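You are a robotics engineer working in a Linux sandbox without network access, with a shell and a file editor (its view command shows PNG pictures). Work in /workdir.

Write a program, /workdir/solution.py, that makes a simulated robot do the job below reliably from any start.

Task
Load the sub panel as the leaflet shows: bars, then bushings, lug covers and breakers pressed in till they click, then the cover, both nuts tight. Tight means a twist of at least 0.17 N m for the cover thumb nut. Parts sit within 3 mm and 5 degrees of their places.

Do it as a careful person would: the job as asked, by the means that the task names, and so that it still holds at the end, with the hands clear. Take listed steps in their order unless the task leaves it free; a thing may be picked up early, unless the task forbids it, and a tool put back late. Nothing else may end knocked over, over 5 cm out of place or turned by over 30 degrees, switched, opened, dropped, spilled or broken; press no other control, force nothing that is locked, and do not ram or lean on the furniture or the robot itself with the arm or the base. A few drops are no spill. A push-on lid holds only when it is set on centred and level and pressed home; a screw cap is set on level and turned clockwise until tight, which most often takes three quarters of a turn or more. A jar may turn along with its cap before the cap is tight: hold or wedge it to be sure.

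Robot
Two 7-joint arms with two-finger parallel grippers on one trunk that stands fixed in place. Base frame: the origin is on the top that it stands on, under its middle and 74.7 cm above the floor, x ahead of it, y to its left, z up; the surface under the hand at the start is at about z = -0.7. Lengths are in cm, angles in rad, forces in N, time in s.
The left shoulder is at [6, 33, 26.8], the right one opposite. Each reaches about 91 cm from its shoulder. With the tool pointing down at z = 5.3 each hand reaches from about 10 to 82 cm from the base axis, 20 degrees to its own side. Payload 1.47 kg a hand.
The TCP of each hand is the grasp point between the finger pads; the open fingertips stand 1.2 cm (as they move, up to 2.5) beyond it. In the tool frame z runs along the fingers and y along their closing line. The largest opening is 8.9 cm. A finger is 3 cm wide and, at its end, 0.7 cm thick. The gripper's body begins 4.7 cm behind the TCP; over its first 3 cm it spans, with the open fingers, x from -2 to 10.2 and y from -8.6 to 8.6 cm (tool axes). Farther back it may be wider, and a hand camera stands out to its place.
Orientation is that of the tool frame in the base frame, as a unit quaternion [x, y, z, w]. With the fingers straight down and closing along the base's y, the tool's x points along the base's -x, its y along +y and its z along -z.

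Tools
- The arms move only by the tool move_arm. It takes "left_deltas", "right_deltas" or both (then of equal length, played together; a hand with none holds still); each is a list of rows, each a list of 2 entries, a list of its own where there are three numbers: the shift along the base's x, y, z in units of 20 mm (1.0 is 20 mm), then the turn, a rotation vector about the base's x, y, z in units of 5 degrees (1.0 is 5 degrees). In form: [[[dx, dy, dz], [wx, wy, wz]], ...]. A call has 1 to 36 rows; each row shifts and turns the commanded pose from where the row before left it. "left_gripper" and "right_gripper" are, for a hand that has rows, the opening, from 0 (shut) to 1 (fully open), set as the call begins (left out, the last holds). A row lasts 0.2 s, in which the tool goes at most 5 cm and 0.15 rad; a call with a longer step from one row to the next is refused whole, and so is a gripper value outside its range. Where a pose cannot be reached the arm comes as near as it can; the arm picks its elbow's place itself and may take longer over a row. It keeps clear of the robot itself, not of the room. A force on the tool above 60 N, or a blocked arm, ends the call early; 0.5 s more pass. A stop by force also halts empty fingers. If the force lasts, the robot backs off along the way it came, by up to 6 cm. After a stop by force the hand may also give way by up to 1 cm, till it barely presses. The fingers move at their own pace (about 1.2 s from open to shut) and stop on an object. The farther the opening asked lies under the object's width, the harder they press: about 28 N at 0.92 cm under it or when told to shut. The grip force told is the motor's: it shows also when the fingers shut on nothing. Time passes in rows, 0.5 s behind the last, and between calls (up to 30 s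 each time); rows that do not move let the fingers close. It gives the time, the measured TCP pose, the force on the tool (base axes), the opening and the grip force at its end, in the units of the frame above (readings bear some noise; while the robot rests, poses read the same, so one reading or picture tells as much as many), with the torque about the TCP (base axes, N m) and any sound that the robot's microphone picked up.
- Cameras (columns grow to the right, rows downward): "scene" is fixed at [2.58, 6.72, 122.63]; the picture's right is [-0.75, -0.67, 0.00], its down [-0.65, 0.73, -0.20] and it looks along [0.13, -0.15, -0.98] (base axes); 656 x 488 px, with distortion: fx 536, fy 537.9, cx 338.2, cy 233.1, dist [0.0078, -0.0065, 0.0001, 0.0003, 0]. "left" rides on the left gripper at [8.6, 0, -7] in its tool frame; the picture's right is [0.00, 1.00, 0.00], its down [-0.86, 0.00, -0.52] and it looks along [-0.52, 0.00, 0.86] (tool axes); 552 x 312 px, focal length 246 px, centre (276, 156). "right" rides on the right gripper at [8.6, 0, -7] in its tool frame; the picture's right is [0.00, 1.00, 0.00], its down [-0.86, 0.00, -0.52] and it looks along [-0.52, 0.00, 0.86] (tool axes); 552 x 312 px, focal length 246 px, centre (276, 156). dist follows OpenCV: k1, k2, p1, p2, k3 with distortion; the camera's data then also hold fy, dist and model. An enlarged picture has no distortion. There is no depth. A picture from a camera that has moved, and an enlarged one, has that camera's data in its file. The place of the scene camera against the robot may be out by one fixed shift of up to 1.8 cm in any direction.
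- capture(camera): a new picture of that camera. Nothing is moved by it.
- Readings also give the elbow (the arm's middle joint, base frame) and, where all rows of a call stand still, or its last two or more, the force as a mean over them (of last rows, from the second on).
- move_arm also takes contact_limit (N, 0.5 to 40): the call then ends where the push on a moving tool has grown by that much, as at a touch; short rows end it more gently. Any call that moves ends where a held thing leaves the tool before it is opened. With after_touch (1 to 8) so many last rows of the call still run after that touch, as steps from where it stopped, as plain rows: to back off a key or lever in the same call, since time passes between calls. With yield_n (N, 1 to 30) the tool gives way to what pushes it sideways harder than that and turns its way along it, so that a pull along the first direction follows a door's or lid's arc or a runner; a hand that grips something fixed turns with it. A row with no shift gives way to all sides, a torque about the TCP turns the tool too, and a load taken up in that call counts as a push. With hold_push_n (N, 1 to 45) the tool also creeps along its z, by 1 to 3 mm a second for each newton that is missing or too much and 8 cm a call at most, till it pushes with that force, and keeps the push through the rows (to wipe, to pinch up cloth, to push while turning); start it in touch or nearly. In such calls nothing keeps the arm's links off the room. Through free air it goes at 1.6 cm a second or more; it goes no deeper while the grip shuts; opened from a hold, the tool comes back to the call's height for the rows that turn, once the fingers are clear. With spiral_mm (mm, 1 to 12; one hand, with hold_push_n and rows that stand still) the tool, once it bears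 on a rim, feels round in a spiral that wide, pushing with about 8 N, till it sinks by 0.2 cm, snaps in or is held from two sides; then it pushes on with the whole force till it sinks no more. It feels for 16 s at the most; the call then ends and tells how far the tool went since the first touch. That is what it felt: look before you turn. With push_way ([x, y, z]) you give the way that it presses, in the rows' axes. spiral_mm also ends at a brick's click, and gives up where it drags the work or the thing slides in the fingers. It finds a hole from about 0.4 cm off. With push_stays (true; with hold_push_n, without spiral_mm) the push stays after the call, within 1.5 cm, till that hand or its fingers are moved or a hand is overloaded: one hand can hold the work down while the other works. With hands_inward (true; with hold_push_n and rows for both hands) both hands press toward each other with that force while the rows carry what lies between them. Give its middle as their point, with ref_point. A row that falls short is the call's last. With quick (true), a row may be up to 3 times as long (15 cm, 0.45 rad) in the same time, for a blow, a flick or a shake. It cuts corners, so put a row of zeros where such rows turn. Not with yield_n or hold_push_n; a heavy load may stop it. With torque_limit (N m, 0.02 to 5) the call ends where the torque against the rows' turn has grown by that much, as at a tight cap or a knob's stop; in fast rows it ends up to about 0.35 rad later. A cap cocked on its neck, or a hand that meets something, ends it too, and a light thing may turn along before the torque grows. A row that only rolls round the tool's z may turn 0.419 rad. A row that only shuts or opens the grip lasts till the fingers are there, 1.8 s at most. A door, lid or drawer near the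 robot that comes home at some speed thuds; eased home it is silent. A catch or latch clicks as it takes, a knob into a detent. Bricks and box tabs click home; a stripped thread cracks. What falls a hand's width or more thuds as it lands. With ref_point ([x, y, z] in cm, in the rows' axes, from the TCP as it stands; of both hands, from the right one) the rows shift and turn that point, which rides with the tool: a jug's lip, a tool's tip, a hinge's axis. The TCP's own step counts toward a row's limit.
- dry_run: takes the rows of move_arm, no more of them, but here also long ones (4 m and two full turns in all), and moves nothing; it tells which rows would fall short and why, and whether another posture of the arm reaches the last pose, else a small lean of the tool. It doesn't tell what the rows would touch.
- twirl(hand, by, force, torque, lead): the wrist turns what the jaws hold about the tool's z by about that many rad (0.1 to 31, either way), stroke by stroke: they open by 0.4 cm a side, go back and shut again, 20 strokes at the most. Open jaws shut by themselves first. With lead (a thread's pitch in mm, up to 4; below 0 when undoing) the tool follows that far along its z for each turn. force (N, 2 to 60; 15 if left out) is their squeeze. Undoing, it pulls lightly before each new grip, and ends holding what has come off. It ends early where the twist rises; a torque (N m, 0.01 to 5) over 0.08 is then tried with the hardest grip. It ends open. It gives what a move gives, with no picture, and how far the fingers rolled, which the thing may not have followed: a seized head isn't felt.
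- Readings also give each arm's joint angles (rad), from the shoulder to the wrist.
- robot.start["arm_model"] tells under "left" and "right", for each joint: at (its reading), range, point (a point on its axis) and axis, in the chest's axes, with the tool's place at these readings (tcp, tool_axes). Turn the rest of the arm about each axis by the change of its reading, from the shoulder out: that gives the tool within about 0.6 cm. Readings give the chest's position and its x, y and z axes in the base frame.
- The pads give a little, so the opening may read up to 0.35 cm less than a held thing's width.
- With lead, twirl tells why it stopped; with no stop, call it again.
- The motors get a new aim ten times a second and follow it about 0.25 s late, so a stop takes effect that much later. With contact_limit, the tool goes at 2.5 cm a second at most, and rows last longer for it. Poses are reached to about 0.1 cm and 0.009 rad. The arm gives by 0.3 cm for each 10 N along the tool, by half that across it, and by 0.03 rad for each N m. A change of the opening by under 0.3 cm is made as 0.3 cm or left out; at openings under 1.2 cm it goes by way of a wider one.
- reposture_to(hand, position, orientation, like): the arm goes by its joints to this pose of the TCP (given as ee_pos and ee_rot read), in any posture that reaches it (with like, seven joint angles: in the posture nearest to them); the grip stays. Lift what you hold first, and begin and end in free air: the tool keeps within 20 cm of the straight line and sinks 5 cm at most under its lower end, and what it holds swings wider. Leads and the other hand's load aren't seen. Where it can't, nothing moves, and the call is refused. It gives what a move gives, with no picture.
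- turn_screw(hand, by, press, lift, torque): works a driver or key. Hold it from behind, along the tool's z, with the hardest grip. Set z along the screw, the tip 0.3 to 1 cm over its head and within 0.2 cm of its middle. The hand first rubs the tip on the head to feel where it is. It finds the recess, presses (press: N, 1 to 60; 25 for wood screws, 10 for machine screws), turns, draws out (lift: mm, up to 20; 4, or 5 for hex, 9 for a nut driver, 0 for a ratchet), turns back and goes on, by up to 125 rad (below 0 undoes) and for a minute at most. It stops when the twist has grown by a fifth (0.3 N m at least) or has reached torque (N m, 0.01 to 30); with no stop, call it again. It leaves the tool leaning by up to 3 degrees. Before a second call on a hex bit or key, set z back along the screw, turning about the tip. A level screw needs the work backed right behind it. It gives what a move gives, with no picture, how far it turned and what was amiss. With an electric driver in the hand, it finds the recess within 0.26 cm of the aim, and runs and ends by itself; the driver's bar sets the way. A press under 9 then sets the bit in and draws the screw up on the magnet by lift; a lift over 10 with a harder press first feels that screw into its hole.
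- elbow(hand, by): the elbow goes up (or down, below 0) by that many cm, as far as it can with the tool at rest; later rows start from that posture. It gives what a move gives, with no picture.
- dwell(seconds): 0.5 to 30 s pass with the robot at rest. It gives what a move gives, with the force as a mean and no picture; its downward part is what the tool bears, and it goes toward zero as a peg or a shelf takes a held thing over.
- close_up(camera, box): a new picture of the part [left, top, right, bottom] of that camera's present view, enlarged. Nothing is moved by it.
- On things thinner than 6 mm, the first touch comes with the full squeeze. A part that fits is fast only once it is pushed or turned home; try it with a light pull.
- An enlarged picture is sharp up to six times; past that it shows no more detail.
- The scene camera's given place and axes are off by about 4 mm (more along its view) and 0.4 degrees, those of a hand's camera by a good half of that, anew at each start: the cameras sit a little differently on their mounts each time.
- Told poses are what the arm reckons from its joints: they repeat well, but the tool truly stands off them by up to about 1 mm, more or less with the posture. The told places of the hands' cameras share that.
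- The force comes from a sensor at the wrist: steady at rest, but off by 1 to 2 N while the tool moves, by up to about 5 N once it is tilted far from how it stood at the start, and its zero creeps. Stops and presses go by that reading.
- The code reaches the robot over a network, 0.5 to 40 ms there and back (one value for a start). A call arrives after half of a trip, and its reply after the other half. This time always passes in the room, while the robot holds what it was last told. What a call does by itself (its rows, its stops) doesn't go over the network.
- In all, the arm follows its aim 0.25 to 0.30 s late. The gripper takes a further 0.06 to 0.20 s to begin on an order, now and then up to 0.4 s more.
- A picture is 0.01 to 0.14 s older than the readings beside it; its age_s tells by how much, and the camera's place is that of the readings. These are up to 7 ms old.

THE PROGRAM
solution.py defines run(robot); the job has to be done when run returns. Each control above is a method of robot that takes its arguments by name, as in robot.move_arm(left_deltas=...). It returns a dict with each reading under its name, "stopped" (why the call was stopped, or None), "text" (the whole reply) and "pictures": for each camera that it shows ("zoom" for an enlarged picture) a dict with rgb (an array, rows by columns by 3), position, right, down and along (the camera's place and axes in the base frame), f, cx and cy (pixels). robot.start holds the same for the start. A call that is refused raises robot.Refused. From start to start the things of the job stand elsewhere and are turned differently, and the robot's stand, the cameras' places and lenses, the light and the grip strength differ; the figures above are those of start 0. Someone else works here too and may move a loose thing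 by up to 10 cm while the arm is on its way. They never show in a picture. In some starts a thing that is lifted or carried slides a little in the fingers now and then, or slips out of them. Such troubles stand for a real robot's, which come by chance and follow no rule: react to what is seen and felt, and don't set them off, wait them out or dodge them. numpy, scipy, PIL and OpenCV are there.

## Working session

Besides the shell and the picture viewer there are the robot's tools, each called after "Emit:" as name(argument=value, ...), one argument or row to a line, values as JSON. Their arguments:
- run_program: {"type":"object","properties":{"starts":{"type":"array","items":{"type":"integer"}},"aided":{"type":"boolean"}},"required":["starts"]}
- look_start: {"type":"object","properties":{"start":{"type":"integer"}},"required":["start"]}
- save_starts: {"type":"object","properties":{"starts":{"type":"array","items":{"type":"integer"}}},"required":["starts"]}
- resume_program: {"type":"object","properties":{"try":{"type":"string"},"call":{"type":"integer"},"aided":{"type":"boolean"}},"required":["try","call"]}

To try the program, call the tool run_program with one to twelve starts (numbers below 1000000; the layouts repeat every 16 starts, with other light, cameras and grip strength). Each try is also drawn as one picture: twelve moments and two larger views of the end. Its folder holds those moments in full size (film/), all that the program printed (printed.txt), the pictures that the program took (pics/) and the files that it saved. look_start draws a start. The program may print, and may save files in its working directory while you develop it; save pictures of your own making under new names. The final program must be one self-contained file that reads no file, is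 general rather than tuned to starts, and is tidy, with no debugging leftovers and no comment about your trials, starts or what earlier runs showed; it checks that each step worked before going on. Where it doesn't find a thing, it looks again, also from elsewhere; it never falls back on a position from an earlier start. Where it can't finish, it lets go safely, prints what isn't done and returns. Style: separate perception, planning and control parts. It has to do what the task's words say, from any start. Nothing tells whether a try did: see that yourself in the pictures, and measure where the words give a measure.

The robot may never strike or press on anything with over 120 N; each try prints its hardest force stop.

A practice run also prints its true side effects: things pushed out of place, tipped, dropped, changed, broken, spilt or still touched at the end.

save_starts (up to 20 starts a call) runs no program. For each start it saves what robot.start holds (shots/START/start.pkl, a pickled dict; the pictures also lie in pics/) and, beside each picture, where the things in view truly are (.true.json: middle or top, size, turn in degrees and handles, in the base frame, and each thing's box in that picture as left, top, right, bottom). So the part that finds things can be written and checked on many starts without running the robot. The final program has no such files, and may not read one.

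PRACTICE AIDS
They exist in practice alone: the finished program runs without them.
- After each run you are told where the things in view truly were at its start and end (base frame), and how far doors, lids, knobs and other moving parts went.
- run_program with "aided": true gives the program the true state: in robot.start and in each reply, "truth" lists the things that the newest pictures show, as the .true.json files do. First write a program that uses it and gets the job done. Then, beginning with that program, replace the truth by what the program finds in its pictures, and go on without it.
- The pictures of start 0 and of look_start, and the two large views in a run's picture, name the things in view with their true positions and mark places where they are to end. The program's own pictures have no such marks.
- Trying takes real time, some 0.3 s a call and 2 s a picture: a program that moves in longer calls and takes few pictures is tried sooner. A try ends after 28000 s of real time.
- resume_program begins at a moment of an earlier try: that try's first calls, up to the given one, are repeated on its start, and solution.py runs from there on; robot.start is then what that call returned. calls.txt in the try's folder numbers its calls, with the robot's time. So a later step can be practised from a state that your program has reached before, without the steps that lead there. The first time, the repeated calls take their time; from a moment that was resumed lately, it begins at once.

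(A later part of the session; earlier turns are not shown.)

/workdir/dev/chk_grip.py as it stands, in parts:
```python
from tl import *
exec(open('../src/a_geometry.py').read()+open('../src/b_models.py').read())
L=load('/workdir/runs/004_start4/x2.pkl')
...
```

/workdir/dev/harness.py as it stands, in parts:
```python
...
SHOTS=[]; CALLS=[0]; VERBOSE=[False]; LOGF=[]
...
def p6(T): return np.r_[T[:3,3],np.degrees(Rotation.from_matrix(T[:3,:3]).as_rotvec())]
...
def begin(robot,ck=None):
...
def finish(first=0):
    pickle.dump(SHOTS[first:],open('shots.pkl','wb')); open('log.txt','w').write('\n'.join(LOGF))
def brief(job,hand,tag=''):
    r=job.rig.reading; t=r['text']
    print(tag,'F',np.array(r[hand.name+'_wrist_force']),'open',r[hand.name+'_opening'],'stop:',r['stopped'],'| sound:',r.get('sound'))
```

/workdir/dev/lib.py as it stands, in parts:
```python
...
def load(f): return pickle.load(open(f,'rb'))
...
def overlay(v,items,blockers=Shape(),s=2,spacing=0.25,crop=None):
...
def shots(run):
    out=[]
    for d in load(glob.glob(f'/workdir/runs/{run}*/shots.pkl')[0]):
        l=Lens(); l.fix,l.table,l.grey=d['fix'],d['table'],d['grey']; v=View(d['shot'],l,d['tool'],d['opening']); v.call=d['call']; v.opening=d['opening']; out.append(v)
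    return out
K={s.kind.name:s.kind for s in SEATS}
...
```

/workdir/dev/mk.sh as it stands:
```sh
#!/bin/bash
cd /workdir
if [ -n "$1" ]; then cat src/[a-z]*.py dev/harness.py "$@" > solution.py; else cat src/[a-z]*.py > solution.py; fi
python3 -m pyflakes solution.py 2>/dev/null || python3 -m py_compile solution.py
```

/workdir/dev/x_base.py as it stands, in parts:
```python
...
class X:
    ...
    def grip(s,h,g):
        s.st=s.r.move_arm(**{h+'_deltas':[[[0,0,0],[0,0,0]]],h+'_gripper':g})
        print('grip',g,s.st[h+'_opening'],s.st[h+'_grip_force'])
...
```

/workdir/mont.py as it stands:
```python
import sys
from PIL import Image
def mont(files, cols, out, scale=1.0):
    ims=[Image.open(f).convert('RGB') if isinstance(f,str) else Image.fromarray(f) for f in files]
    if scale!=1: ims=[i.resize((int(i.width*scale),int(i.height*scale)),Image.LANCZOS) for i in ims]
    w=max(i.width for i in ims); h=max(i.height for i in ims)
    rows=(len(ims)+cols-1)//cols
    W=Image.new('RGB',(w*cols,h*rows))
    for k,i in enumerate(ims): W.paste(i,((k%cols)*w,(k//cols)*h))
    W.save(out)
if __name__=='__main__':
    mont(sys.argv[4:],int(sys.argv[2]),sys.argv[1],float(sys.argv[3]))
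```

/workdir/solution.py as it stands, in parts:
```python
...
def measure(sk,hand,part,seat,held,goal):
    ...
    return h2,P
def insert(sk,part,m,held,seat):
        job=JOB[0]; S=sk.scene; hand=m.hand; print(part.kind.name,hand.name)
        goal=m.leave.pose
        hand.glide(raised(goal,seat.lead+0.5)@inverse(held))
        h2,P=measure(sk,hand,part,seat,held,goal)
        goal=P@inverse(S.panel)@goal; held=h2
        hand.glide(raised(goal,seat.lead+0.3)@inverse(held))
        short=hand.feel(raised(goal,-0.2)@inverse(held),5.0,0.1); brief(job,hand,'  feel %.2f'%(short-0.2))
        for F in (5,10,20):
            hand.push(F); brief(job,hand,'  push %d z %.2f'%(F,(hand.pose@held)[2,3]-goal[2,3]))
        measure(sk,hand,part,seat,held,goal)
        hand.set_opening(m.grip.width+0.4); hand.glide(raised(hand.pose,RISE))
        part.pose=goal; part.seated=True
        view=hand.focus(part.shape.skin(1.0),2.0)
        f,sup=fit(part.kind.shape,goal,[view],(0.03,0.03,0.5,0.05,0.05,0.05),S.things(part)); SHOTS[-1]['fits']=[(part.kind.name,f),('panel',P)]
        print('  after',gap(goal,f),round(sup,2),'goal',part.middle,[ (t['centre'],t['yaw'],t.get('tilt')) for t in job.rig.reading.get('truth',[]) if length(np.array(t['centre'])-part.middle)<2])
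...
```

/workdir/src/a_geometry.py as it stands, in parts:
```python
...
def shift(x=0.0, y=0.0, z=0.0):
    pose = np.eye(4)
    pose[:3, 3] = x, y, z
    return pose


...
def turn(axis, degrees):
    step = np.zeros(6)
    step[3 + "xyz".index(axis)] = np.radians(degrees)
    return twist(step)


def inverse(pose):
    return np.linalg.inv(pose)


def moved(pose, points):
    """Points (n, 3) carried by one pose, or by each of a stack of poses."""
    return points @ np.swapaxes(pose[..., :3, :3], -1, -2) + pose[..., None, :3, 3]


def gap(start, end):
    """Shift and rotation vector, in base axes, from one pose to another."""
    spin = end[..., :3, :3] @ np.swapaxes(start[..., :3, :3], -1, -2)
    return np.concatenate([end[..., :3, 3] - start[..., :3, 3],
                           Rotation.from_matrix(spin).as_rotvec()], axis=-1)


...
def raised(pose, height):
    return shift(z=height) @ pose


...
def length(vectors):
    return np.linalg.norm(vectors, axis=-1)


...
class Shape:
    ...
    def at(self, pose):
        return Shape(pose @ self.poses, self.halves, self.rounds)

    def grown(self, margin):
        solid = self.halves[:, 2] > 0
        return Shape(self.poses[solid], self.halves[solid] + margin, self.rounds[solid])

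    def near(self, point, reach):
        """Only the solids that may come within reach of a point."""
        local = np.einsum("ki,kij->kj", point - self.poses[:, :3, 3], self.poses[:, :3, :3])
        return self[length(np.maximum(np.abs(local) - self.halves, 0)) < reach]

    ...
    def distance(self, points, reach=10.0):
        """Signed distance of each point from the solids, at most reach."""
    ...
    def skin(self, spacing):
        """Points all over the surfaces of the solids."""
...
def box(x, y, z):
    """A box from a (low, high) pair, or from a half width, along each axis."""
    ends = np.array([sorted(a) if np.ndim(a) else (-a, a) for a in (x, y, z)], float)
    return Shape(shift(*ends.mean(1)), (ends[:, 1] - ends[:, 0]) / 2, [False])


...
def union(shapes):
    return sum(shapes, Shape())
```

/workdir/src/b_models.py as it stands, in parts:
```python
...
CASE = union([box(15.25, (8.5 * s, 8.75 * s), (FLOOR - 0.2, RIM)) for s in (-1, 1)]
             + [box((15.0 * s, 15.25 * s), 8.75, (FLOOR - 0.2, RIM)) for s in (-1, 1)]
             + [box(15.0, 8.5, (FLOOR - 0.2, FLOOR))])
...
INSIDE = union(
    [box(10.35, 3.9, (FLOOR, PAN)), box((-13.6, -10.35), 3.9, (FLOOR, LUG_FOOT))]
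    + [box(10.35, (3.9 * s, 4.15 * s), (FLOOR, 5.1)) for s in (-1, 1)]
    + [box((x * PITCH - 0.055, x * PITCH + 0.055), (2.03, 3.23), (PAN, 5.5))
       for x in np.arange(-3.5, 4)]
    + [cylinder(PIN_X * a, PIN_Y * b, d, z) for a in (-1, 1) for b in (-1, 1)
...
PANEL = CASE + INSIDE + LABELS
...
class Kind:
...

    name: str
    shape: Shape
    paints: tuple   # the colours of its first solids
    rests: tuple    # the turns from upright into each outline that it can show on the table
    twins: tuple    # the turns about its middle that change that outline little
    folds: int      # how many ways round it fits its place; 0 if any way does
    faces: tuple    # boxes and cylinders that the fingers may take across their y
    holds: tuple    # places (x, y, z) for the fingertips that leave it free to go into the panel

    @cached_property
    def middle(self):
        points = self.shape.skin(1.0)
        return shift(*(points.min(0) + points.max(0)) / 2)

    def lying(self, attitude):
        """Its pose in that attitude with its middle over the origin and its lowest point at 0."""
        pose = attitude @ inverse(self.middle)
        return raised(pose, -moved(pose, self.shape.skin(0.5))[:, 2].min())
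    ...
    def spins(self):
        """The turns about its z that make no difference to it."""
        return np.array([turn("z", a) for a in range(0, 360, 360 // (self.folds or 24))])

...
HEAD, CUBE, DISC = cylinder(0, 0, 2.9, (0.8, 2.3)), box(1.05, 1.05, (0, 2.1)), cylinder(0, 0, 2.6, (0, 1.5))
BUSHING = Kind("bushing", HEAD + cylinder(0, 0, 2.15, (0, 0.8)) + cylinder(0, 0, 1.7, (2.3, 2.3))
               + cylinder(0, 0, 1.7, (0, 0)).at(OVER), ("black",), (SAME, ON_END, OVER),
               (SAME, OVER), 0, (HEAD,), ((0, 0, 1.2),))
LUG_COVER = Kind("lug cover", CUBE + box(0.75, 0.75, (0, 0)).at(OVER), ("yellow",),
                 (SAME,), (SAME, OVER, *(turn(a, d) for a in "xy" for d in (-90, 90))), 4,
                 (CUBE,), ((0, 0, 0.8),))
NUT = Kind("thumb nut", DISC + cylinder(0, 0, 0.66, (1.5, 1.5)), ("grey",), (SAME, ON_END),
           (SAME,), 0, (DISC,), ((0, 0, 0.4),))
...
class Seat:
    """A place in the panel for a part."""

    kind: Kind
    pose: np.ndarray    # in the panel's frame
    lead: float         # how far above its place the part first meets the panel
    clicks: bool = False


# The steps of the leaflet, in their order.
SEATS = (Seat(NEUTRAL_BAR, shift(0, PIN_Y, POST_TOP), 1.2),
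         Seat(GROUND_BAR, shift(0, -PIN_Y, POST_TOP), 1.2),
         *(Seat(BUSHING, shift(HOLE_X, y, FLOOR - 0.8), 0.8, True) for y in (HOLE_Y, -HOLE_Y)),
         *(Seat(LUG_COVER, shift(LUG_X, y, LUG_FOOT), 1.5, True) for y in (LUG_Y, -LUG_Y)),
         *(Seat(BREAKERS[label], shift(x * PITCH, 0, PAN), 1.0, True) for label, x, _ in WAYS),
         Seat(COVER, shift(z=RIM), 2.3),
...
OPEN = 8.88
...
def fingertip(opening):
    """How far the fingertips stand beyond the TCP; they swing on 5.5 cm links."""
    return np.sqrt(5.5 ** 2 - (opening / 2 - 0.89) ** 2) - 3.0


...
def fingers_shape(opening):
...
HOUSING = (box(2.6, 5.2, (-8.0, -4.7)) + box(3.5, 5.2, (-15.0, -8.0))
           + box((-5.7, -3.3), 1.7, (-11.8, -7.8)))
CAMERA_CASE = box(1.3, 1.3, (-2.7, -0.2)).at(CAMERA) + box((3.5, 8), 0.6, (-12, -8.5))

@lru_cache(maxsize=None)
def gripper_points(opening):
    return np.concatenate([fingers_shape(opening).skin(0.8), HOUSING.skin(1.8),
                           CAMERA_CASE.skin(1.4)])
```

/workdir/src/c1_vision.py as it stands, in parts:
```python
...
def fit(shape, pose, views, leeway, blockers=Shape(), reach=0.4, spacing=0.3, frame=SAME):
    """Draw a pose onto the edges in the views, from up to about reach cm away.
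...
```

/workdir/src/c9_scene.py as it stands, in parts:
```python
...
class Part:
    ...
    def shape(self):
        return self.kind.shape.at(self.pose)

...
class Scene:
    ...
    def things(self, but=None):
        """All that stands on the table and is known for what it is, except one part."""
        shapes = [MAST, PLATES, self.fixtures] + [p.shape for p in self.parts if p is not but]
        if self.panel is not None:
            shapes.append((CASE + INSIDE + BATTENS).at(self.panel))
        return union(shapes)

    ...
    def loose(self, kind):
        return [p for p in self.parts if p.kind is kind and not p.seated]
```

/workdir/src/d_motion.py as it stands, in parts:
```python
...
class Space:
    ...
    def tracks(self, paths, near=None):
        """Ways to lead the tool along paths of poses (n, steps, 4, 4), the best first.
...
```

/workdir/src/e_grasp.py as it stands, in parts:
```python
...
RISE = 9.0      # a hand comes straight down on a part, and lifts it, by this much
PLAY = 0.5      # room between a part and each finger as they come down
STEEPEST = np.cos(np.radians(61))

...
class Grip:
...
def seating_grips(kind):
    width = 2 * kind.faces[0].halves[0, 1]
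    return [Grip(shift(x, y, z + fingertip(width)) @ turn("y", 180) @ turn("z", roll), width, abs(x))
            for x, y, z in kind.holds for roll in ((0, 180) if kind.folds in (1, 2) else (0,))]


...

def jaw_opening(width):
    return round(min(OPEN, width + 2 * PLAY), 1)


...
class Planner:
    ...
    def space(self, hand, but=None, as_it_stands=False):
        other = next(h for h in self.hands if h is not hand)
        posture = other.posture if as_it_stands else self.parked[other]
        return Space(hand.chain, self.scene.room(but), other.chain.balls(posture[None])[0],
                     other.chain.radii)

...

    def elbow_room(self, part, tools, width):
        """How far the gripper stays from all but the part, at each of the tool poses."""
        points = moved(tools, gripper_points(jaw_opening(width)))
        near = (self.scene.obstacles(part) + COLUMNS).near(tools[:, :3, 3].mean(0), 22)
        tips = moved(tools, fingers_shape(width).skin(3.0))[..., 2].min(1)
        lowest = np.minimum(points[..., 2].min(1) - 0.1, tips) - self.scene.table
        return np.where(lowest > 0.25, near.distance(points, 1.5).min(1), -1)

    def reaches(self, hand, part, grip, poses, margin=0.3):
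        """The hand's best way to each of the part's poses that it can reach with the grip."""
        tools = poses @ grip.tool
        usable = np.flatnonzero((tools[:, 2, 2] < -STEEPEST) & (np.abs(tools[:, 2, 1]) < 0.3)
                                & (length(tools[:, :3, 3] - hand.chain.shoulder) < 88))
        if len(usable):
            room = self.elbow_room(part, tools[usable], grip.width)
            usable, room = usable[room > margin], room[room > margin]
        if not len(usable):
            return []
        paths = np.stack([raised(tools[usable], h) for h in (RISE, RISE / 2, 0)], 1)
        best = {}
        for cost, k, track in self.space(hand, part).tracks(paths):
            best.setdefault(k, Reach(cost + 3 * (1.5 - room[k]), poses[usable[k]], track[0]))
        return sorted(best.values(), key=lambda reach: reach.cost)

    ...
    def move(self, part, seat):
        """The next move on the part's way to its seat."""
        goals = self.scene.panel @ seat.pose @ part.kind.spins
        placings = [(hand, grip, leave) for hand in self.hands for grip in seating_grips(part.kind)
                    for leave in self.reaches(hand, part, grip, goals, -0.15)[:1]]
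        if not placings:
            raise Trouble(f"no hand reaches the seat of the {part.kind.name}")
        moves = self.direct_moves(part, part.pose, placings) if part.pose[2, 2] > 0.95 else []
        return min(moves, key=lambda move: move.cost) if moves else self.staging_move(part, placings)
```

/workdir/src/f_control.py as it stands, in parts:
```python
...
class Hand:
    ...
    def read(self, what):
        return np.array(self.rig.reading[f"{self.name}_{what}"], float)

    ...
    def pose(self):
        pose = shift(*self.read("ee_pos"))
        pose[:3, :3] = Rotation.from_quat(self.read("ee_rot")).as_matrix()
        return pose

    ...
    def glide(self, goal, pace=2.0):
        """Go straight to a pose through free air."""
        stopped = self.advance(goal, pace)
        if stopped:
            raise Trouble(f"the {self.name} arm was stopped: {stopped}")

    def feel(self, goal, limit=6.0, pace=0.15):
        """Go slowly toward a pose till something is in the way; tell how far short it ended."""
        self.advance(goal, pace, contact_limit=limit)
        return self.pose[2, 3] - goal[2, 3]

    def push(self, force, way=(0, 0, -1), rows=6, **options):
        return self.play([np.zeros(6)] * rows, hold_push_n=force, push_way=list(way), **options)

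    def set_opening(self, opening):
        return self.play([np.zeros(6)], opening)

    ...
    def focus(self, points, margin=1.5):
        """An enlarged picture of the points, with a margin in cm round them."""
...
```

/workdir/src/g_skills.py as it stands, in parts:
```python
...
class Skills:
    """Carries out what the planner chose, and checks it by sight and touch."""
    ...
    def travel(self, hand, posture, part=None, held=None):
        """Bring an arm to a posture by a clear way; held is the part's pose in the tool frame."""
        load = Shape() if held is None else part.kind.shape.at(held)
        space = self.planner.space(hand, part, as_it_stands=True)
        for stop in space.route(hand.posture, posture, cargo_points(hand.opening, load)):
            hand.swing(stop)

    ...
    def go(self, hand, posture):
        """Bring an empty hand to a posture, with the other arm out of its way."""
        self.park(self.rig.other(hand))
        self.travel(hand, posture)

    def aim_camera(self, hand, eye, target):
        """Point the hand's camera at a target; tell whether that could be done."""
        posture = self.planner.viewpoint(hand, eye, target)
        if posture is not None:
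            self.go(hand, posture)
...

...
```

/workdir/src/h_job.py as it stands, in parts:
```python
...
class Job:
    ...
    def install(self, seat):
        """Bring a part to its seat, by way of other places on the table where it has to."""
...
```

```bash
cd /workdir/dev; cat > sh.py <<'E'
from lib import *
V=shots(sys.argv[1]); D=load(glob.glob(f'/workdir/runs/{sys.argv[1]}*/shots.pkl')[0]); ims=[]
for i in map(int,sys.argv[2:]):
    items=[(PANEL if n=='panel' else K[n].shape,T) for n,T in D[i].get('fits',[])]
    im=overlay(V[i],items,union(s.at(T) for s,T in items if s is not PANEL).grown(-0.03),1,0.2); cv2.putText(im,str(i),(4,14),0,0.5,(255,255,0),1); ims.append(im)
while len(ims)%min(3,len(ims)): ims.append(ims[0]*0)
c=min(3,len(ims)); cv2.imwrite('/workdir/pics/a.png',np.vstack([np.hstack(ims[k:k+c]) for k in range(0,len(ims),c)])[...,::-1])
E
python3 sh.py 014 2 4 7 10 11 12; cp ../runs/014_start16/ck_survey.pkl ../data/ck16_survey.pkl; head -3 ../runs/014_start16/printed.txt
cat > q.py <<'E'
from lib import *
def room(T,op,ob):
    pts=np.concatenate([fingers_shape(op).skin(0.25),HOUSING.skin(0.4),CAMERA_CASE.skin(0.7)])
    return ob.distance(moved(T,pts),1.5).min(1)
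done=[]
for i,seat in enumerate(SEATS[:6]):
    k=seat.kind; w=2*k.faces[0].halves[0,1]
    ob=CASE+INSIDE+union(done)
    if i>=2:
      print(i,k.name)
      for z in ((1.4,1.7) if k is BUSHING else (1.0,1.3)):
       for up in (0,0.4):
        opts=[(a,p,x) for a in (range(0,180,15) if k is BUSHING else (0,90)) for p in (0,10,-10,20,-20,30,-30) for x in (0,0.6,-0.6)]
        T=np.array([raised(seat.pose,up)@turn('z',a)@shift(z=z)@turn('y',180+p)@shift(x,0,-fingertip(w)) for a,p,x in opts])
        r=room(T,w+0.4,ob); print('  tip',z,'up',up,[(opts[j],round(float(r[j]),2)) for j in np.argsort(-r)[:3]],'p<=10',max((round(float(b),2),o) for o,b in zip(opts,r) if abs(o[1])<=10))
      top=2.3 if k is BUSHING else 2.1
      opts=[(a,p) for a in range(0,180,15) for p in (0,8,-8,15,-15)]
      T=np.array([seat.pose@turn('z',a)@shift(z=top)@turn('y',180)@turn('x',p)@shift(z=-fingertip(0)) for a,p in opts])
      r=room(T,0,ob); print('  press',[(opts[j],round(float(r[j]),2)) for j in np.argsort(-r)[:4]])
    done.append(k.shape.at(seat.pose))
E
python3 q.py
```

```text
checkpoint survey call 101 t 70
[] 6
neutral bar right
2 bushing
  tip 1.4 up 0 [((0, 0, 0), 0.03), ((0, 0, 0.6), 0.03), ((0, 0, -0.6), 0.03)] p<=10 (0.03, (0, 0, 0.6))
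  tip 1.4 up 0.4 [((0, 0, 0), 0.32), ((0, 0, -0.6), 0.3), ((0, -10, -0.6), 0.21)] p<=10 (0.32, (0, 0, 0))
  tip 1.7 up 0 [((0, 0, 0), 0.22), ((0, 0, -0.6), 0.22), ((0, 0, 0.6), 0.15)] p<=10 (0.22, (0, 0, 0))
  tip 1.7 up 0.4 [((0, 0, 0), 0.57), ((0, -10, 0), 0.39), ((0, -10, -0.6), 0.34)] p<=10 (0.57, (0, 0, 0))
  press [((0, 0), 0.75), ((0, -8), 0.75), ((165, 8), 0.6), ((165, 15), 0.57)]
3 bushing
  tip 1.4 up 0 [((165, 10, 0), -0.02), ((0, -20, 0), -0.07), ((0, -20, -0.6), -0.07)] p<=10 (-0.02, (165, 10, 0))
  tip 1.4 up 0.4 [((0, -20, -0.6), 0.03), ((165, 10, 0), 0.02), ((0, -20, 0), -0.07)] p<=10 (0.02, (165, 10, 0))
  tip 1.7 up 0 [((165, 10, 0), 0.02), ((0, -20, -0.6), -0.07), ((0, -30, -0.6), -0.07)] p<=10 (0.02, (165, 10, 0))
  tip 1.7 up 0.4 [((0, -20, -0.6), 0.18), ((165, 10, 0), 0.06), ((0, -20, 0), 0.04)] p<=10 (0.06, (165, 10, 0))
  press [((15, 15), 0.57), ((90, 15), 0.54), ((105, 15), 0.54), ((75, 15), 0.54)]
4 lug cover
  tip 1.0 up 0 [((0, 20, 0), 0.5), ((0, 30, 0.6), 0.39), ((0, 30, 0), 0.26)] p<=10 (0.25, (0, 10, -0.6))
  tip 1.0 up 0.4 [((0, 30, 0), 0.55), ((0, 20, 0), 0.55), ((0, 30, 0.6), 0.39)] p<=10 (0.34, (0, 10, 0))
  tip 1.3 up 0 [((0, 30, 0), 0.55), ((0, 20, 0), 0.55), ((0, 30, 0.6), 0.39)] p<=10 (0.3, (0, 10, -0.6))
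  tip 1.3 up 0.4 [((0, 20, 0), 0.55), ((0, 30, 0), 0.55), ((0, 10, 0), 0.52)] p<=10 (0.52, (0, 10, 0))
  press [((0, 0), 0.6), ((45, 0), 0.6), ((75, 0), 0.6), ((60, 0), 0.6)]
5 lug cover
  tip 1.0 up 0 [((0, 0, 0), 0.55), ((0, 10, 0), 0.55), ((0, 20, 0), 0.5)] p<=10 (0.55, (0, 10, 0))
  tip 1.0 up 0.4 [((0, 0, 0), 0.55), ((0, 10, 0), 0.55), ((0, 30, 0), 0.55)] p<=10 (0.55, (0, 10, 0))
  tip 1.3 up 0 [((0, 0, 0), 0.55), ((0, 10, 0), 0.55), ((0, 30, 0), 0.55)] p<=10 (0.55, (0, 10, 0))
  tip 1.3 up 0.4 [((0, 0, 0), 0.59), ((0, -10, -0.6), 0.56), ((0, 10, 0), 0.56)] p<=10 (0.59, (0, 0, 0))
  press [((0, 0), 0.6), ((45, 0), 0.6), ((75, 0), 0.6), ((60, 0), 0.6)]
```

View /workdir/pics/a.png

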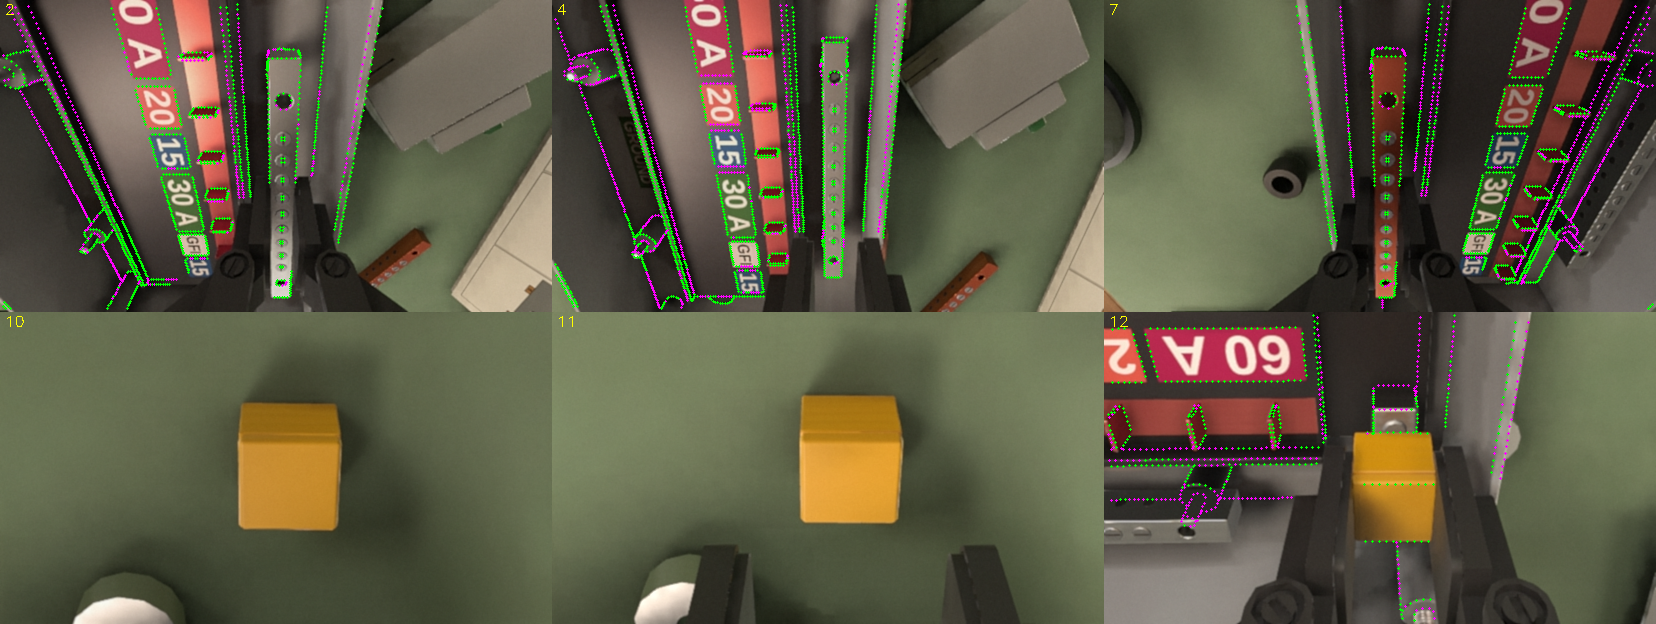

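```bash
cd /workdir/dev; cat > q.py <<'E'
from lib import *
def pts(op): return np.concatenate([fingers_shape(op).skin(0.35),HOUSING.skin(0.6),CAMERA_CASE.skin(0.9)])
seat=SEATS[3]; w=2.9
ob=(CASE+INSIDE+union(s.kind.shape.at(s.pose) for s in SEATS[:3])).near(seat.pose[:3,3],14)
Pp=pts(w+0.4)
for z,up in ((1.5,0.3),(1.5,0.6),(1.8,0.6)):
  opts=[(a,p,x) for a in range(-40,41,5) for p in range(-40,41,10) for x in (0,0.8,-0.8)]
  T=np.array([raised(seat.pose,up)@turn('z',a)@shift(z=z)@turn('y',180+p)@shift(x,0,-fingertip(w)) for a,p,x in opts])
  D=ob.distance(moved(T,Pp),1.5); r=D.min(1)
  for j in np.argsort(-r)[:4]: k=D[j].argmin(); print(z,up,opts[j],round(float(r[j]),2),'tool',Pp[k].round(1),'panel',moved(T[j],Pp[k:k+1])[0].round(1))
E
python3 q.py
```

```text
1.5 0.3 (-5, -10, 0) 0.21 tool [-1.3 -3.9 -2.3] panel [12.7 -6.9  8.1]
1.5 0.3 (-10, -10, 0) 0.19 tool [ 1.5 -1.6  0.2] panel [10.5 -4.3  5.1]
1.5 0.3 (-10, -20, 0) 0.07 tool [ 1.5 -1.6 -0.2] panel [10.  -4.2  5.1]
1.5 0.3 (-5, -20, -0.8) 0.05 tool [-1.5  2.3  2.4] panel [14.9 -0.9  3.9]
1.5 0.6 (-10, -10, 0) 0.23 tool [ 1.5 -1.6  0.5] panel [10.5 -4.3  5.1]
1.5 0.6 (-5, -10, 0) 0.21 tool [-1.3 -3.9 -2.3] panel [12.7 -6.9  8.4]
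1.5 0.6 (-5, -20, 0) 0.15 tool [ 0.7 -5.7 -3.7] panel [ 9.4 -8.4  8.9]
1.5 0.6 (0, -20, 0) 0.1 tool [ 0.7 -5.4 -3.5] panel [ 9.9 -8.4  8.8]
1.8 0.6 (-5, -20, 0) 0.31 tool [ 1.5 -1.6  0.5] panel [10.4 -4.5  5. ]
1.8 0.6 (0, -20, 0) 0.3 tool [ 0.7 -5.4 -3.5] panel [ 9.9 -8.4  9.1]
1.8 0.6 (-10, -10, 0) 0.28 tool [ 1.5 -1.6  0.8] panel [10.6 -4.3  5.1]
1.8 0.6 (-5, -30, -0.8) 0.23 tool [-1.5  2.3  2.4] panel [14.8 -0.9  4.9]
```

```bash
cd /workdir; python3 - <<'E'
p='src/b_models.py'; s=open(p).read()
s=s.replace('''    holds: tuple    # places (x, y, z) for the fingertips that leave it free to go into the panel
''','''    holds: tuple    # places (x, y, z) for the fingertips that leave it free to go into the panel
    leans: tuple = (0,)     # and the angles by which the fingers may lean there
''').replace("(self.folds or 24)","(self.folds or 36)")
s=s.replace("(HEAD,), ((0, 0, 1.2),))","(HEAD,), ((0, 0, 1.55),), (0, -10, 10))").replace("(CUBE,), ((0, 0, 0.8),))","(CUBE,), ((0, 0, 1.1),), (0, -10, 10))")
s=s.replace('''    clicks: bool = False
''','''    clicks: bool = False
    proud: float = 0.0  # how far above its place it is let go, to be pressed home from above
''').replace("FLOOR - 0.8), 0.8, True)","FLOOR - 0.8), 0.8, True, 0.4)").replace("LUG_FOOT), 1.5, True)","LUG_FOOT), 1.5, True, 0.3)")
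s=s.replace('''def gripper_points(opening):
    return np.concatenate([fingers_shape(opening).skin(0.8), HOUSING.skin(1.8),
                           CAMERA_CASE.skin(1.4)])''','''def gripper_points(opening, spacing=0.8):
    return np.concatenate([fingers_shape(opening).skin(spacing), HOUSING.skin(2 * spacing),
                           CAMERA_CASE.skin(2 * spacing)])''')
open(p,'w').write(s)
p='src/e_grasp.py'; s=open(p).read()
a=s.index('    return [Grip(shift(x, y, z + fingertip'); b=s.index('@lru_cache(maxsize=None)\ndef carrying')
s=s[:a]+'''    return [Grip(shift(x, y, z) @ turn("y", 180 + lean) @ turn("z", roll) @ shift(z=-fingertip(width)),
                 width, abs(x) + abs(lean) / 10)
            for x, y, z in kind.holds for lean in kind.leans
            for roll in ((0, 180) if kind.folds in (1, 2) else (0,))]


'''+s[b:]
s=s.replace('''def jaw_opening(width):
    return round(min(OPEN, width + 2 * PLAY), 1)''','''def jaw_opening(width, in_panel=False):
    """How far the fingers are open beside a part."""
    return round(min(OPEN, width + (0.4 if in_panel else 1.0)), 1)''').replace("PLAY = 0.5      # room between a part and each finger as they come down\n","")
s=s.replace('''    def elbow_room(self, part, tools, width):''','''    def elbow_room(self, part, tools, width, in_panel):''').replace("points = moved(tools, gripper_points(jaw_opening(width)))","points = moved(tools, gripper_points(jaw_opening(width, in_panel), 0.35 if in_panel else 0.7))")
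s=s.replace("def reaches(self, hand, part, grip, poses, margin=0.3):","def reaches(self, hand, part, grip, poses, margin=0.3, in_panel=False):").replace("tools[usable], grip.width)","tools[usable], grip.width, in_panel)")
s=s.replace("cost + 3 * (1.5 - room[k])","cost + 2 / (room[k] + 0.15)")
s=s.replace("goals = self.scene.panel @ seat.pose @ part.kind.spins","goals = self.scene.panel @ raised(seat.pose, seat.proud) @ part.kind.spins").replace("goals, -0.15)[:1]]","goals, 0.1, True)[:1]]")
open(p,'w').write(s)
p='dev/y2.py'; s=open(p).read()
a=s.index('def insert(')
open('dev/y_m.py','w').write(s[:a])
E
cat > dev/y2.py <<'E'
def press(sk,hand,part,seat,goal):
    job=JOB[0]; S=sk.scene
    top=part.kind.shape.skin(0.5)[:,2].max()
    grips=[Grip(shift(z=top)@turn('y',180)@turn('x',p)@shift(z=-fingertip(0)),0,abs(p)/10) for p in (0,8,-8,15,-15)]
    opts=[(g.cost+r.cost+0.3*length(r.posture-hand.posture),i,g,r) for i,g in enumerate(grips) for r in sk.planner.reaches(hand,part,g,goal@BUSHING.spins,0.2,True)]
    c,_,g,r=min(opts,key=lambda o:o[0]); print('  press with',p6(inverse(S.panel)@r.pose@g.tool))
    hand.set_opening(0); sk.travel(hand,r.posture)
    T=r.pose@g.tool
    hand.glide(raised(T,2.0)); short=hand.feel(T,4.0,0.1); print('  top met at %.2f'%short)
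    for F in (5,10,15,20,25,30,35,40,45):
        rep=hand.push(F); print('   ',F,'z %.2f'%(hand.pose[2,3]-T[2,3]),np.array(rep[hand.name+'_wrist_force']),rep.get('sound'),[l for l in rep['text'].split('\n') if 'click' in l or 'sound' in l])
        if 'click' in rep['text']: break
    hand.glide(raised(hand.pose,RISE))
def insert(sk,part,m,held,seat):
        job=JOB[0]; S=sk.scene; hand=m.hand; print(part.kind.name,hand.name,p6(inverse(S.panel)@m.leave.pose@m.grip.tool))
        goal=raised(m.leave.pose,-seat.proud)
        hand.glide(raised(goal,seat.lead+3)@inverse(held))
        hand.feel(raised(goal,seat.lead+0.5)@inverse(held),pace=0.3)
        h2,P=measure(sk,hand,part,seat,held,goal)
        goal=P@inverse(S.panel)@goal; held=h2
        hand.feel(raised(goal,seat.lead+0.3)@inverse(held))
        short=hand.feel(raised(goal,0.1)@inverse(held),3.0,0.06); brief(job,hand,'  feel %.2f'%(short+0.1))
        hand.push(5); brief(job,hand,'  push %d z %.2f'%(5,(hand.pose@held)[2,3]-goal[2,3]))
        measure(sk,hand,part,seat,held,goal)
        hand.set_opening(m.grip.width+0.4); hand.glide(raised(hand.pose,RISE))
        part.pose=goal
        def after():
            view=hand.focus(part.shape.skin(1.0),2.0)
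            f,sup=fit(part.kind.shape,goal,[view],(0.03,0.03,0.5,0.05,0.05,0.05),S.things(part)); SHOTS[-1]['fits']=[(part.kind.name,f),('panel',P)]
            print('  after',view.number,gap(goal,f),round(sup,2),'goal',part.middle,[ (t['centre'],t['yaw'],t.get('tilt')) for t in job.rig.reading.get('truth',[]) if length(np.array(t['centre'])-part.middle)<2])
        after(); press(sk,hand,part,seat,goal); after()
        part.seated=True
Skills.insert=insert
JOB=[None]
def run(robot):
    job=JOB[0]=begin(robot,'/workdir/data/ck16_survey.pkl'); sk=job.skills; S=job.scene
    try:
      hand=job.rig.hands['right']; hand.set_opening(3.3); part=S.loose(BUSHING)[0]
      for a,p in ((0,0),(-10,-10),(0,-10),(0,-20),(-15,0)):
        T=S.panel@SEATS[3].pose@turn('z',a)@shift(z=1.2)@turn('y',180+p)@shift(z=-fingertip(2.9))
        tr=job.planner.space(hand).tracks(np.array([[raised(X,9),X] for X in (T,T@turn('z',180))]),hand.posture)[0]
        T=T@turn('z',180*tr[1]); sk.go(hand,tr[2][0]); short=hand.feel(T,4.0,0.15); print(a,p,'tip reached %.2f'%(1.2+short),hand.read('wrist_force')); hand.glide(raised(T,9))
      for seat in SEATS[2:3]+SEATS[4:6]: job.install(seat)
    finally: finish()
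E
dev/mk.sh dev/y_m.py dev/y2.py
```

```text
(no output)
```

Emit:
resume_program(
  try="014_start16",
  call=101,
  aided=true,
)

```text
start 16: the program ran to its end; ended at 356 s after 155 calls; force stops 0; side effects: none; picture: runs/015_start16/film.png
truly, at the start (base frame, cm): silver neutral bar middle [40.3, -51.8, 0.1], turned -90.0 degrees; copper ground bar middle [44.2, -18.8, 0.1], turned -120.0 degrees; gray panel cover middle [46.5, 40.3, 2.0], turned 97.0 degrees; black double breaker middle [17.4, -26.0, 1.8], turned -105.0 degrees; black single breaker middle [34.5, -36.9, 0.6], turned 126.0 degrees; gray double breaker middle [43.7, 1.6, 1.8], turned -25.0 degrees; white single breaker middle [32.6, -49.4, 0.6], turned 158.0 degrees; black single breaker middle [56.9, -32.6, 0.6], turned -87.0 degrees; black cable bushing middle [15.5, 16.5, 0.5], turned -164.0 degrees; yellow lug cover middle [26.6, 14.6, 0.4], turned -109.0 degrees; cover thumb nut middle [34.6, 14.2, 0.1], turned -70.0 degrees; black cable bushing middle [15.1, -5.7, 0.5], turned -180.0 degrees; yellow lug cover middle [39.8, 16.9, 0.4], turned 157.0 degrees; cover thumb nut middle [25.5, 20.1, 0.1], turned -80.0 degrees; leaflet middle [63.5, -1.4, 12.6], turned -90.0 degrees
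truly, at the end (base frame, cm): silver neutral bar middle [40.3, -51.8, 0.1], turned -90.0 degrees; copper ground bar middle [44.2, -18.8, 0.1], turned -120.0 degrees; gray panel cover middle [46.5, 40.3, 2.0], turned 97.0 degrees; black double breaker middle [17.4, -26.0, 1.8], turned -105.0 degrees; black single breaker middle [34.5, -36.9, 0.6], turned 126.0 degrees; gray double breaker middle [43.7, 1.6, 1.8], turned -25.0 degrees; white single breaker middle [32.6, -49.4, 0.6], turned 158.0 degrees; black single breaker middle [56.9, -32.6, 0.6], turned -87.0 degrees; black cable bushing middle [15.5, 16.5, 0.5], turned -164.0 degrees; yellow lug cover middle [26.0, 9.9, 4.3], turned 0.0 degrees; cover thumb nut middle [34.6, 14.2, 0.1], turned -70.0 degrees; black cable bushing middle [31.5, -15.6, 2.2], turned 73.0 degrees; yellow lug cover middle [31.2, 8.5, 4.6], turned 0.0 degrees; cover thumb nut middle [25.5, 20.1, 0.1], turned -80.0 degrees; panel cover rest middle [40.5, 35.5, 0.0], turned -78.0 degrees; leaflet middle [63.5, -1.4, 12.6], turned -90.0 degrees
.84 [-4.2  3.1 24. ] None []
    30 z 0.83 [-5.8  6.5 29.6] None []
    35 z 0.83 [-7.5  9.8 35.3] None []
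    40 z 0.82 [-8.5 12.  39.2] None []
    45 z 0.81 [-10.3  15.   45. ] None []
  after 5 [-0.    0.    0.37 -0.01 -0.01 -0.  ] 0.41 goal [ 31.5  -15.61   1.82] [([31.5, -15.6, 2.2], 73.0, 30)]
lug cover left [ -12.37    2.6     7.56 -179.32    0.     15.69]
  inhand [-0.08  0.    0.28  0.04  0.86 -0.04] 0.94 panel [0.04 0.26 0.01] 0.63 shot 8
  feel 1.41 F [0.1 0.3 0.7] open 2.08 stop: stopped in row 10 (left hand): the force on the tool changed by as much as was asked; the commanded pose now lies on the row's line, as far along as the tool got | sound: None
  push 5 z 1.42 F [ 0.  -0.5  4.4] open 2.08 stop: None | sound: None
  inhand [-0.07  0.    0.02  0.02 -0.72 -0.02] 0.85 panel [0.11 0.29 0.01] 0.58 shot 9
  after 10 [ 0.01 -0.   -0.19  0.05  0.04  0.02] 0.33 goal [31.18 10.09  4.13] [([31.2, 8.5, 4.6], 0.0, 69)]
  press with [ -13.06    2.63    8.24 -180.     -0.03    0.  ]
  top met at 0.48
    5 z 0.46 [-1.8  2.   5.5] None []
    10 z 0.44 [-3.5  4.  10.5] None []
    15 z 0.43 [-4.5  5.2 13.7] None []
    20 z 0.42 [-6.5  7.  18.7] None []
    25 z 0.41 [-8.9  9.9 26.2] None []
    30 z 0.40 [-10.7  12.2  31.4] None []
    35 z 0.39 [-11.6  13.2  34.2] None []
    40 z 0.39 [-14.   16.4  41.5] None []
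    45 z 0.38 [-14.8  17.4  44.5] None []
  after 11 [ 0.    0.    0.43  0.21  0.03 -0.03] 0.42 goal [31.18 10.09  4.13] [([31.2, 8.5, 4.6], 0.0, 69)]
lug cover right [-12.8  -2.6   7.6   0.  180.   -0. ]
  inhand [ 0.02 -0.    0.07 -0.02  0.98  0.02] 0.97 panel [0.03 0.   0.01] 0.36 shot 16
  feel 0.07 F [0.1 0.3 0.1] open 2.08 stop: None | sound: None
  push 5 z 0.06 F [-0.1  0.   3.7] open 2.08 stop: None | sound: None
  inhand [0. 0. 0. 0. 0. 0.] 0.0 panel [-0.05  0.02  0.  ] 0.48 shot 17
  after 18 [ 0.    0.01  0.07 -0.04  0.   -0.  ] 1.0 goal [25.96  9.84  4.13] [([26.0, 10.0, 4.4], 0.0, 0)]
  press with [ -12.8    -2.58    8.24    0.12 -180.     -0.  ]
  top met at 0.30
    5 z 0.29 [-0.4 -0.1  3.7] None []
    10 z 0.28 [-2.  -3.   9.8] None []
    15 z 0.28 [-2.9 -5.  14.2] None []
    20 z 0.27 [-4.2 -7.8 20.3] None []
    25 z 0.26 [ -5.5 -10.1  24.9] None []
    30 z 0.25 [ -6.5 -12.2  29.1] None []
    35 z 0.21 [ -7.7 -14.8  35. ] None []
    40 z 0.13 [ -8.8 -17.3  40. ] None []
    45 z 0.13 [ -9.8 -19.2  44.2] None []
  after 19 [ 0.01  0.01 -0.02 -0.05  0.02 -0.01] 1.0 goal [25.96  9.84  4.13] [([26.0, 9.9, 4.3], 0.0, 0)]
```

```bash
cd /workdir; head -22 runs/015_start16/printed.txt; grep -i -n "sound\|click\|heard" runs/015_start16/log.txt | head -5; grep -A32 "hold_push_n': 40" runs/015_start16/log.txt | tail -33 | grep -v "^left_\|^right_\|^chest" | cut -c1-400; cd dev; python3 sh.py 015 2 3 4 8 9 10 16 18 19
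```

```text
0 0 tip reached 4.09 [ 0.6  3.1 -0.4]
-10 -10 tip reached 1.34 [ 0.7 -0.3  0.8]
0 -10 tip reached 1.57 [0.1 0.  0.7]
0 -20 tip reached 1.98 [0.5 0.2 1.1]
-15 0 tip reached 2.15 [-0.1  0.   0.2]
bushing left [ 12.6    3.     5.72 180.    -0.    -0.  ]
  inhand [ 0.  0.  0. -0.  0.  0.] 0.0 panel [ 0.   -0.03  0.  ] 0.38 shot 2
  feel 0.29 F [-0.2  0.3  1.4] open 2.85 stop: stopped in row 17 (left hand): the force on the tool changed by as much as was asked; the commanded pose now lies on the row's line, as far along as the tool got | sound: None
  push 5 z 0.28 F [ 0.3 -0.7  3.4] open 2.85 stop: None | sound: None
  inhand [ 0.  0.  0. -0. -0. -0.] 0.0 panel [0.08 0.06 0.  ] 0.36 shot 3
  after 4 [ 0.    0.    0.53 -0.02  0.01 -0.  ] 0.47 goal [ 31.5  -15.61   1.82] [([31.5, -15.6, 2.2], 73.0, 30)]
  press with [ 12.63   3.     6.03 180.    -0.01   0.  ]
  top met at 0.86
    5 z 0.85 [-0.4  0.6  5.1] None []
    10 z 0.86 [-1.1  0.1 10.3] None []
    15 z 0.85 [-2.8 -0.9 15.1] None []
    20 z 0.84 [-3.2  1.  20. ] None []
    25 z 0.84 [-4.2  3.1 24. ] None []
    30 z 0.83 [-5.8  6.5 29.6] None []
    35 z 0.83 [-7.5  9.8 35.3] None []
    40 z 0.82 [-8.5 12.  39.2] None []
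    45 z 0.81 [-10.3  15.   45. ] None []
2902:heard: snap
253 move_arm {'hold_push_n': 40, 'push_way': [0, 0, -1]}
   time: 352.5
right joints allow a turn about the tool's z of: [4.189, -3.316]
heard: snap
254 move_arm {'hold_push_n': 45, 'push_way': [0, 0, -1]}
   time: 354.3
```

View /workdir/pics/a.png

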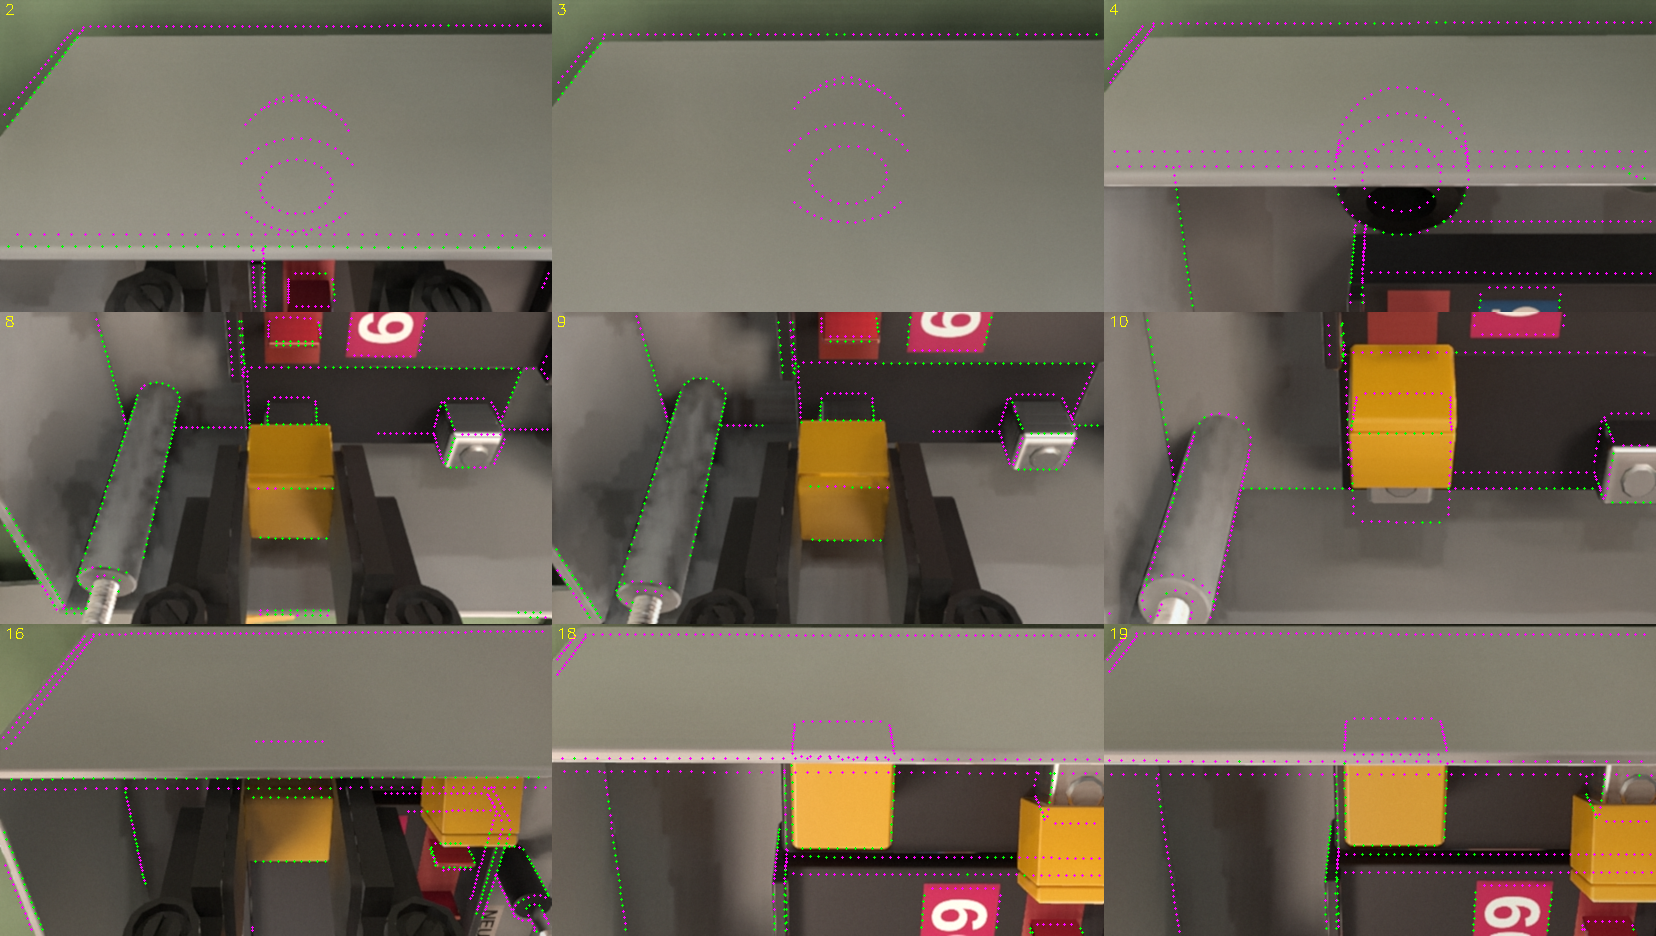

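```bash
cd /workdir; cat > dev/y3.py <<'E'
def run(robot):
    job=begin(robot,'/workdir/data/ck16_survey.pkl'); sk=job.skills; S=job.scene
    def orbit(hand,c,r,eyes):
        for e in eyes:
            if sk.aim_camera(hand,c+e,c): hand.focus(c+box(r,r,1).skin(1),0.3); SHOTS[-1]['c']=c
            else: print('no view',c,e)
    try:
        R,L=job.rig.hands['right'],job.rig.hands['left']; P=S.panel
        rot=lambda E:np.array(E)@P[:3,:3].T
        for y in (3,-3): orbit(R,moved(P,np.array([[12.6,y,2.5]]))[0],2,rot([(0,0,26),(-14,0,24),(-6,-y*3,25)]))
        for y in (2.6,-2.6): orbit(L,moved(P,np.array([[-12.6,y,4.8]]))[0],2,rot([(0,0,24),(16,0,21),(8,-y*4,22)]))
        for k,i in ((BUSHING,1),(NUT,0)):
            p=sorted(S.loose(k),key=lambda p:p.middle[1])[i]; orbit(L,p.middle,1.5,[(0,0,22),(0,17,13),(12,12,14)]); print(p.middle)
    finally: finish()
E
dev/mk.sh dev/y3.py; tail -1 runs/015_start16/calls.txt
```

```text
256 355.8 s close_up
```

Emit:
resume_program(
  try="015_start16",
  call=256,
  aided=true,
)

```text
start 16: the program ran to its end; ended at 419 s after 46 calls; force stops 0; side effects: none; picture: runs/016_start16/film.png
truly, at the start (base frame, cm): silver neutral bar middle [40.3, -51.8, 0.1], turned -90.0 degrees; copper ground bar middle [44.2, -18.8, 0.1], turned -120.0 degrees; gray panel cover middle [46.5, 40.3, 2.0], turned 97.0 degrees; black double breaker middle [17.4, -26.0, 1.8], turned -105.0 degrees; black single breaker middle [34.5, -36.9, 0.6], turned 126.0 degrees; gray double breaker middle [43.7, 1.6, 1.8], turned -25.0 degrees; white single breaker middle [32.6, -49.4, 0.6], turned 158.0 degrees; black single breaker middle [56.9, -32.6, 0.6], turned -87.0 degrees; black cable bushing middle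 [15.5, 16.5, 0.5], turned -164.0 degrees; yellow lug cover middle [26.6, 14.6, 0.4], turned -109.0 degrees; cover thumb nut middle [34.6, 14.2, 0.1], turned -70.0 degrees; black cable bushing middle [15.1, -5.7, 0.5], turned -180.0 degrees; yellow lug cover middle [39.8, 16.9, 0.4], turned 157.0 degrees; cover thumb nut middle [25.5, 20.1, 0.1], turned -80.0 degrees; leaflet middle [63.5, -1.4, 12.6], turned -90.0 degrees
truly, at the end (base frame, cm): silver neutral bar middle [40.3, -51.8, 0.1], turned -90.0 degrees; copper ground bar middle [44.2, -18.8, 0.1], turned -120.0 degrees; gray panel cover middle [46.5, 40.3, 2.0], turned 97.0 degrees; black double breaker middle [17.4, -26.0, 1.8], turned -105.0 degrees; gray single breaker middle [11.5, -45.5, 0.6], turned 102.0 degrees; black single breaker middle [34.5, -36.9, 0.6], turned 126.0 degrees; gray double breaker middle [43.7, 1.6, 1.8], turned -25.0 degrees; white single breaker middle [32.6, -49.4, 0.6], turned 158.0 degrees; black single breaker middle [56.9, -32.6, 0.6], turned -87.0 degrees; black cable bushing middle [15.5, 16.5, 0.5], turned -164.0 degrees; yellow lug cover middle [26.0, 9.9, 4.3], turned -1.0 degrees; cover thumb nut middle [34.6, 14.2, 0.1], turned -70.0 degrees; black cable bushing middle [31.5, -15.6, 2.2], turned 88.0 degrees; yellow lug cover middle [31.2, 8.5, 4.6], turned 0.0 degrees; cover thumb nut middle [25.5, 20.1, 0.1], turned -80.0 degrees; panel cover rest middle [40.5, 35.5, 0.0], turned -78.0 degrees
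[15.52 16.39  0.37]
[34.57 14.08  0.16]
```

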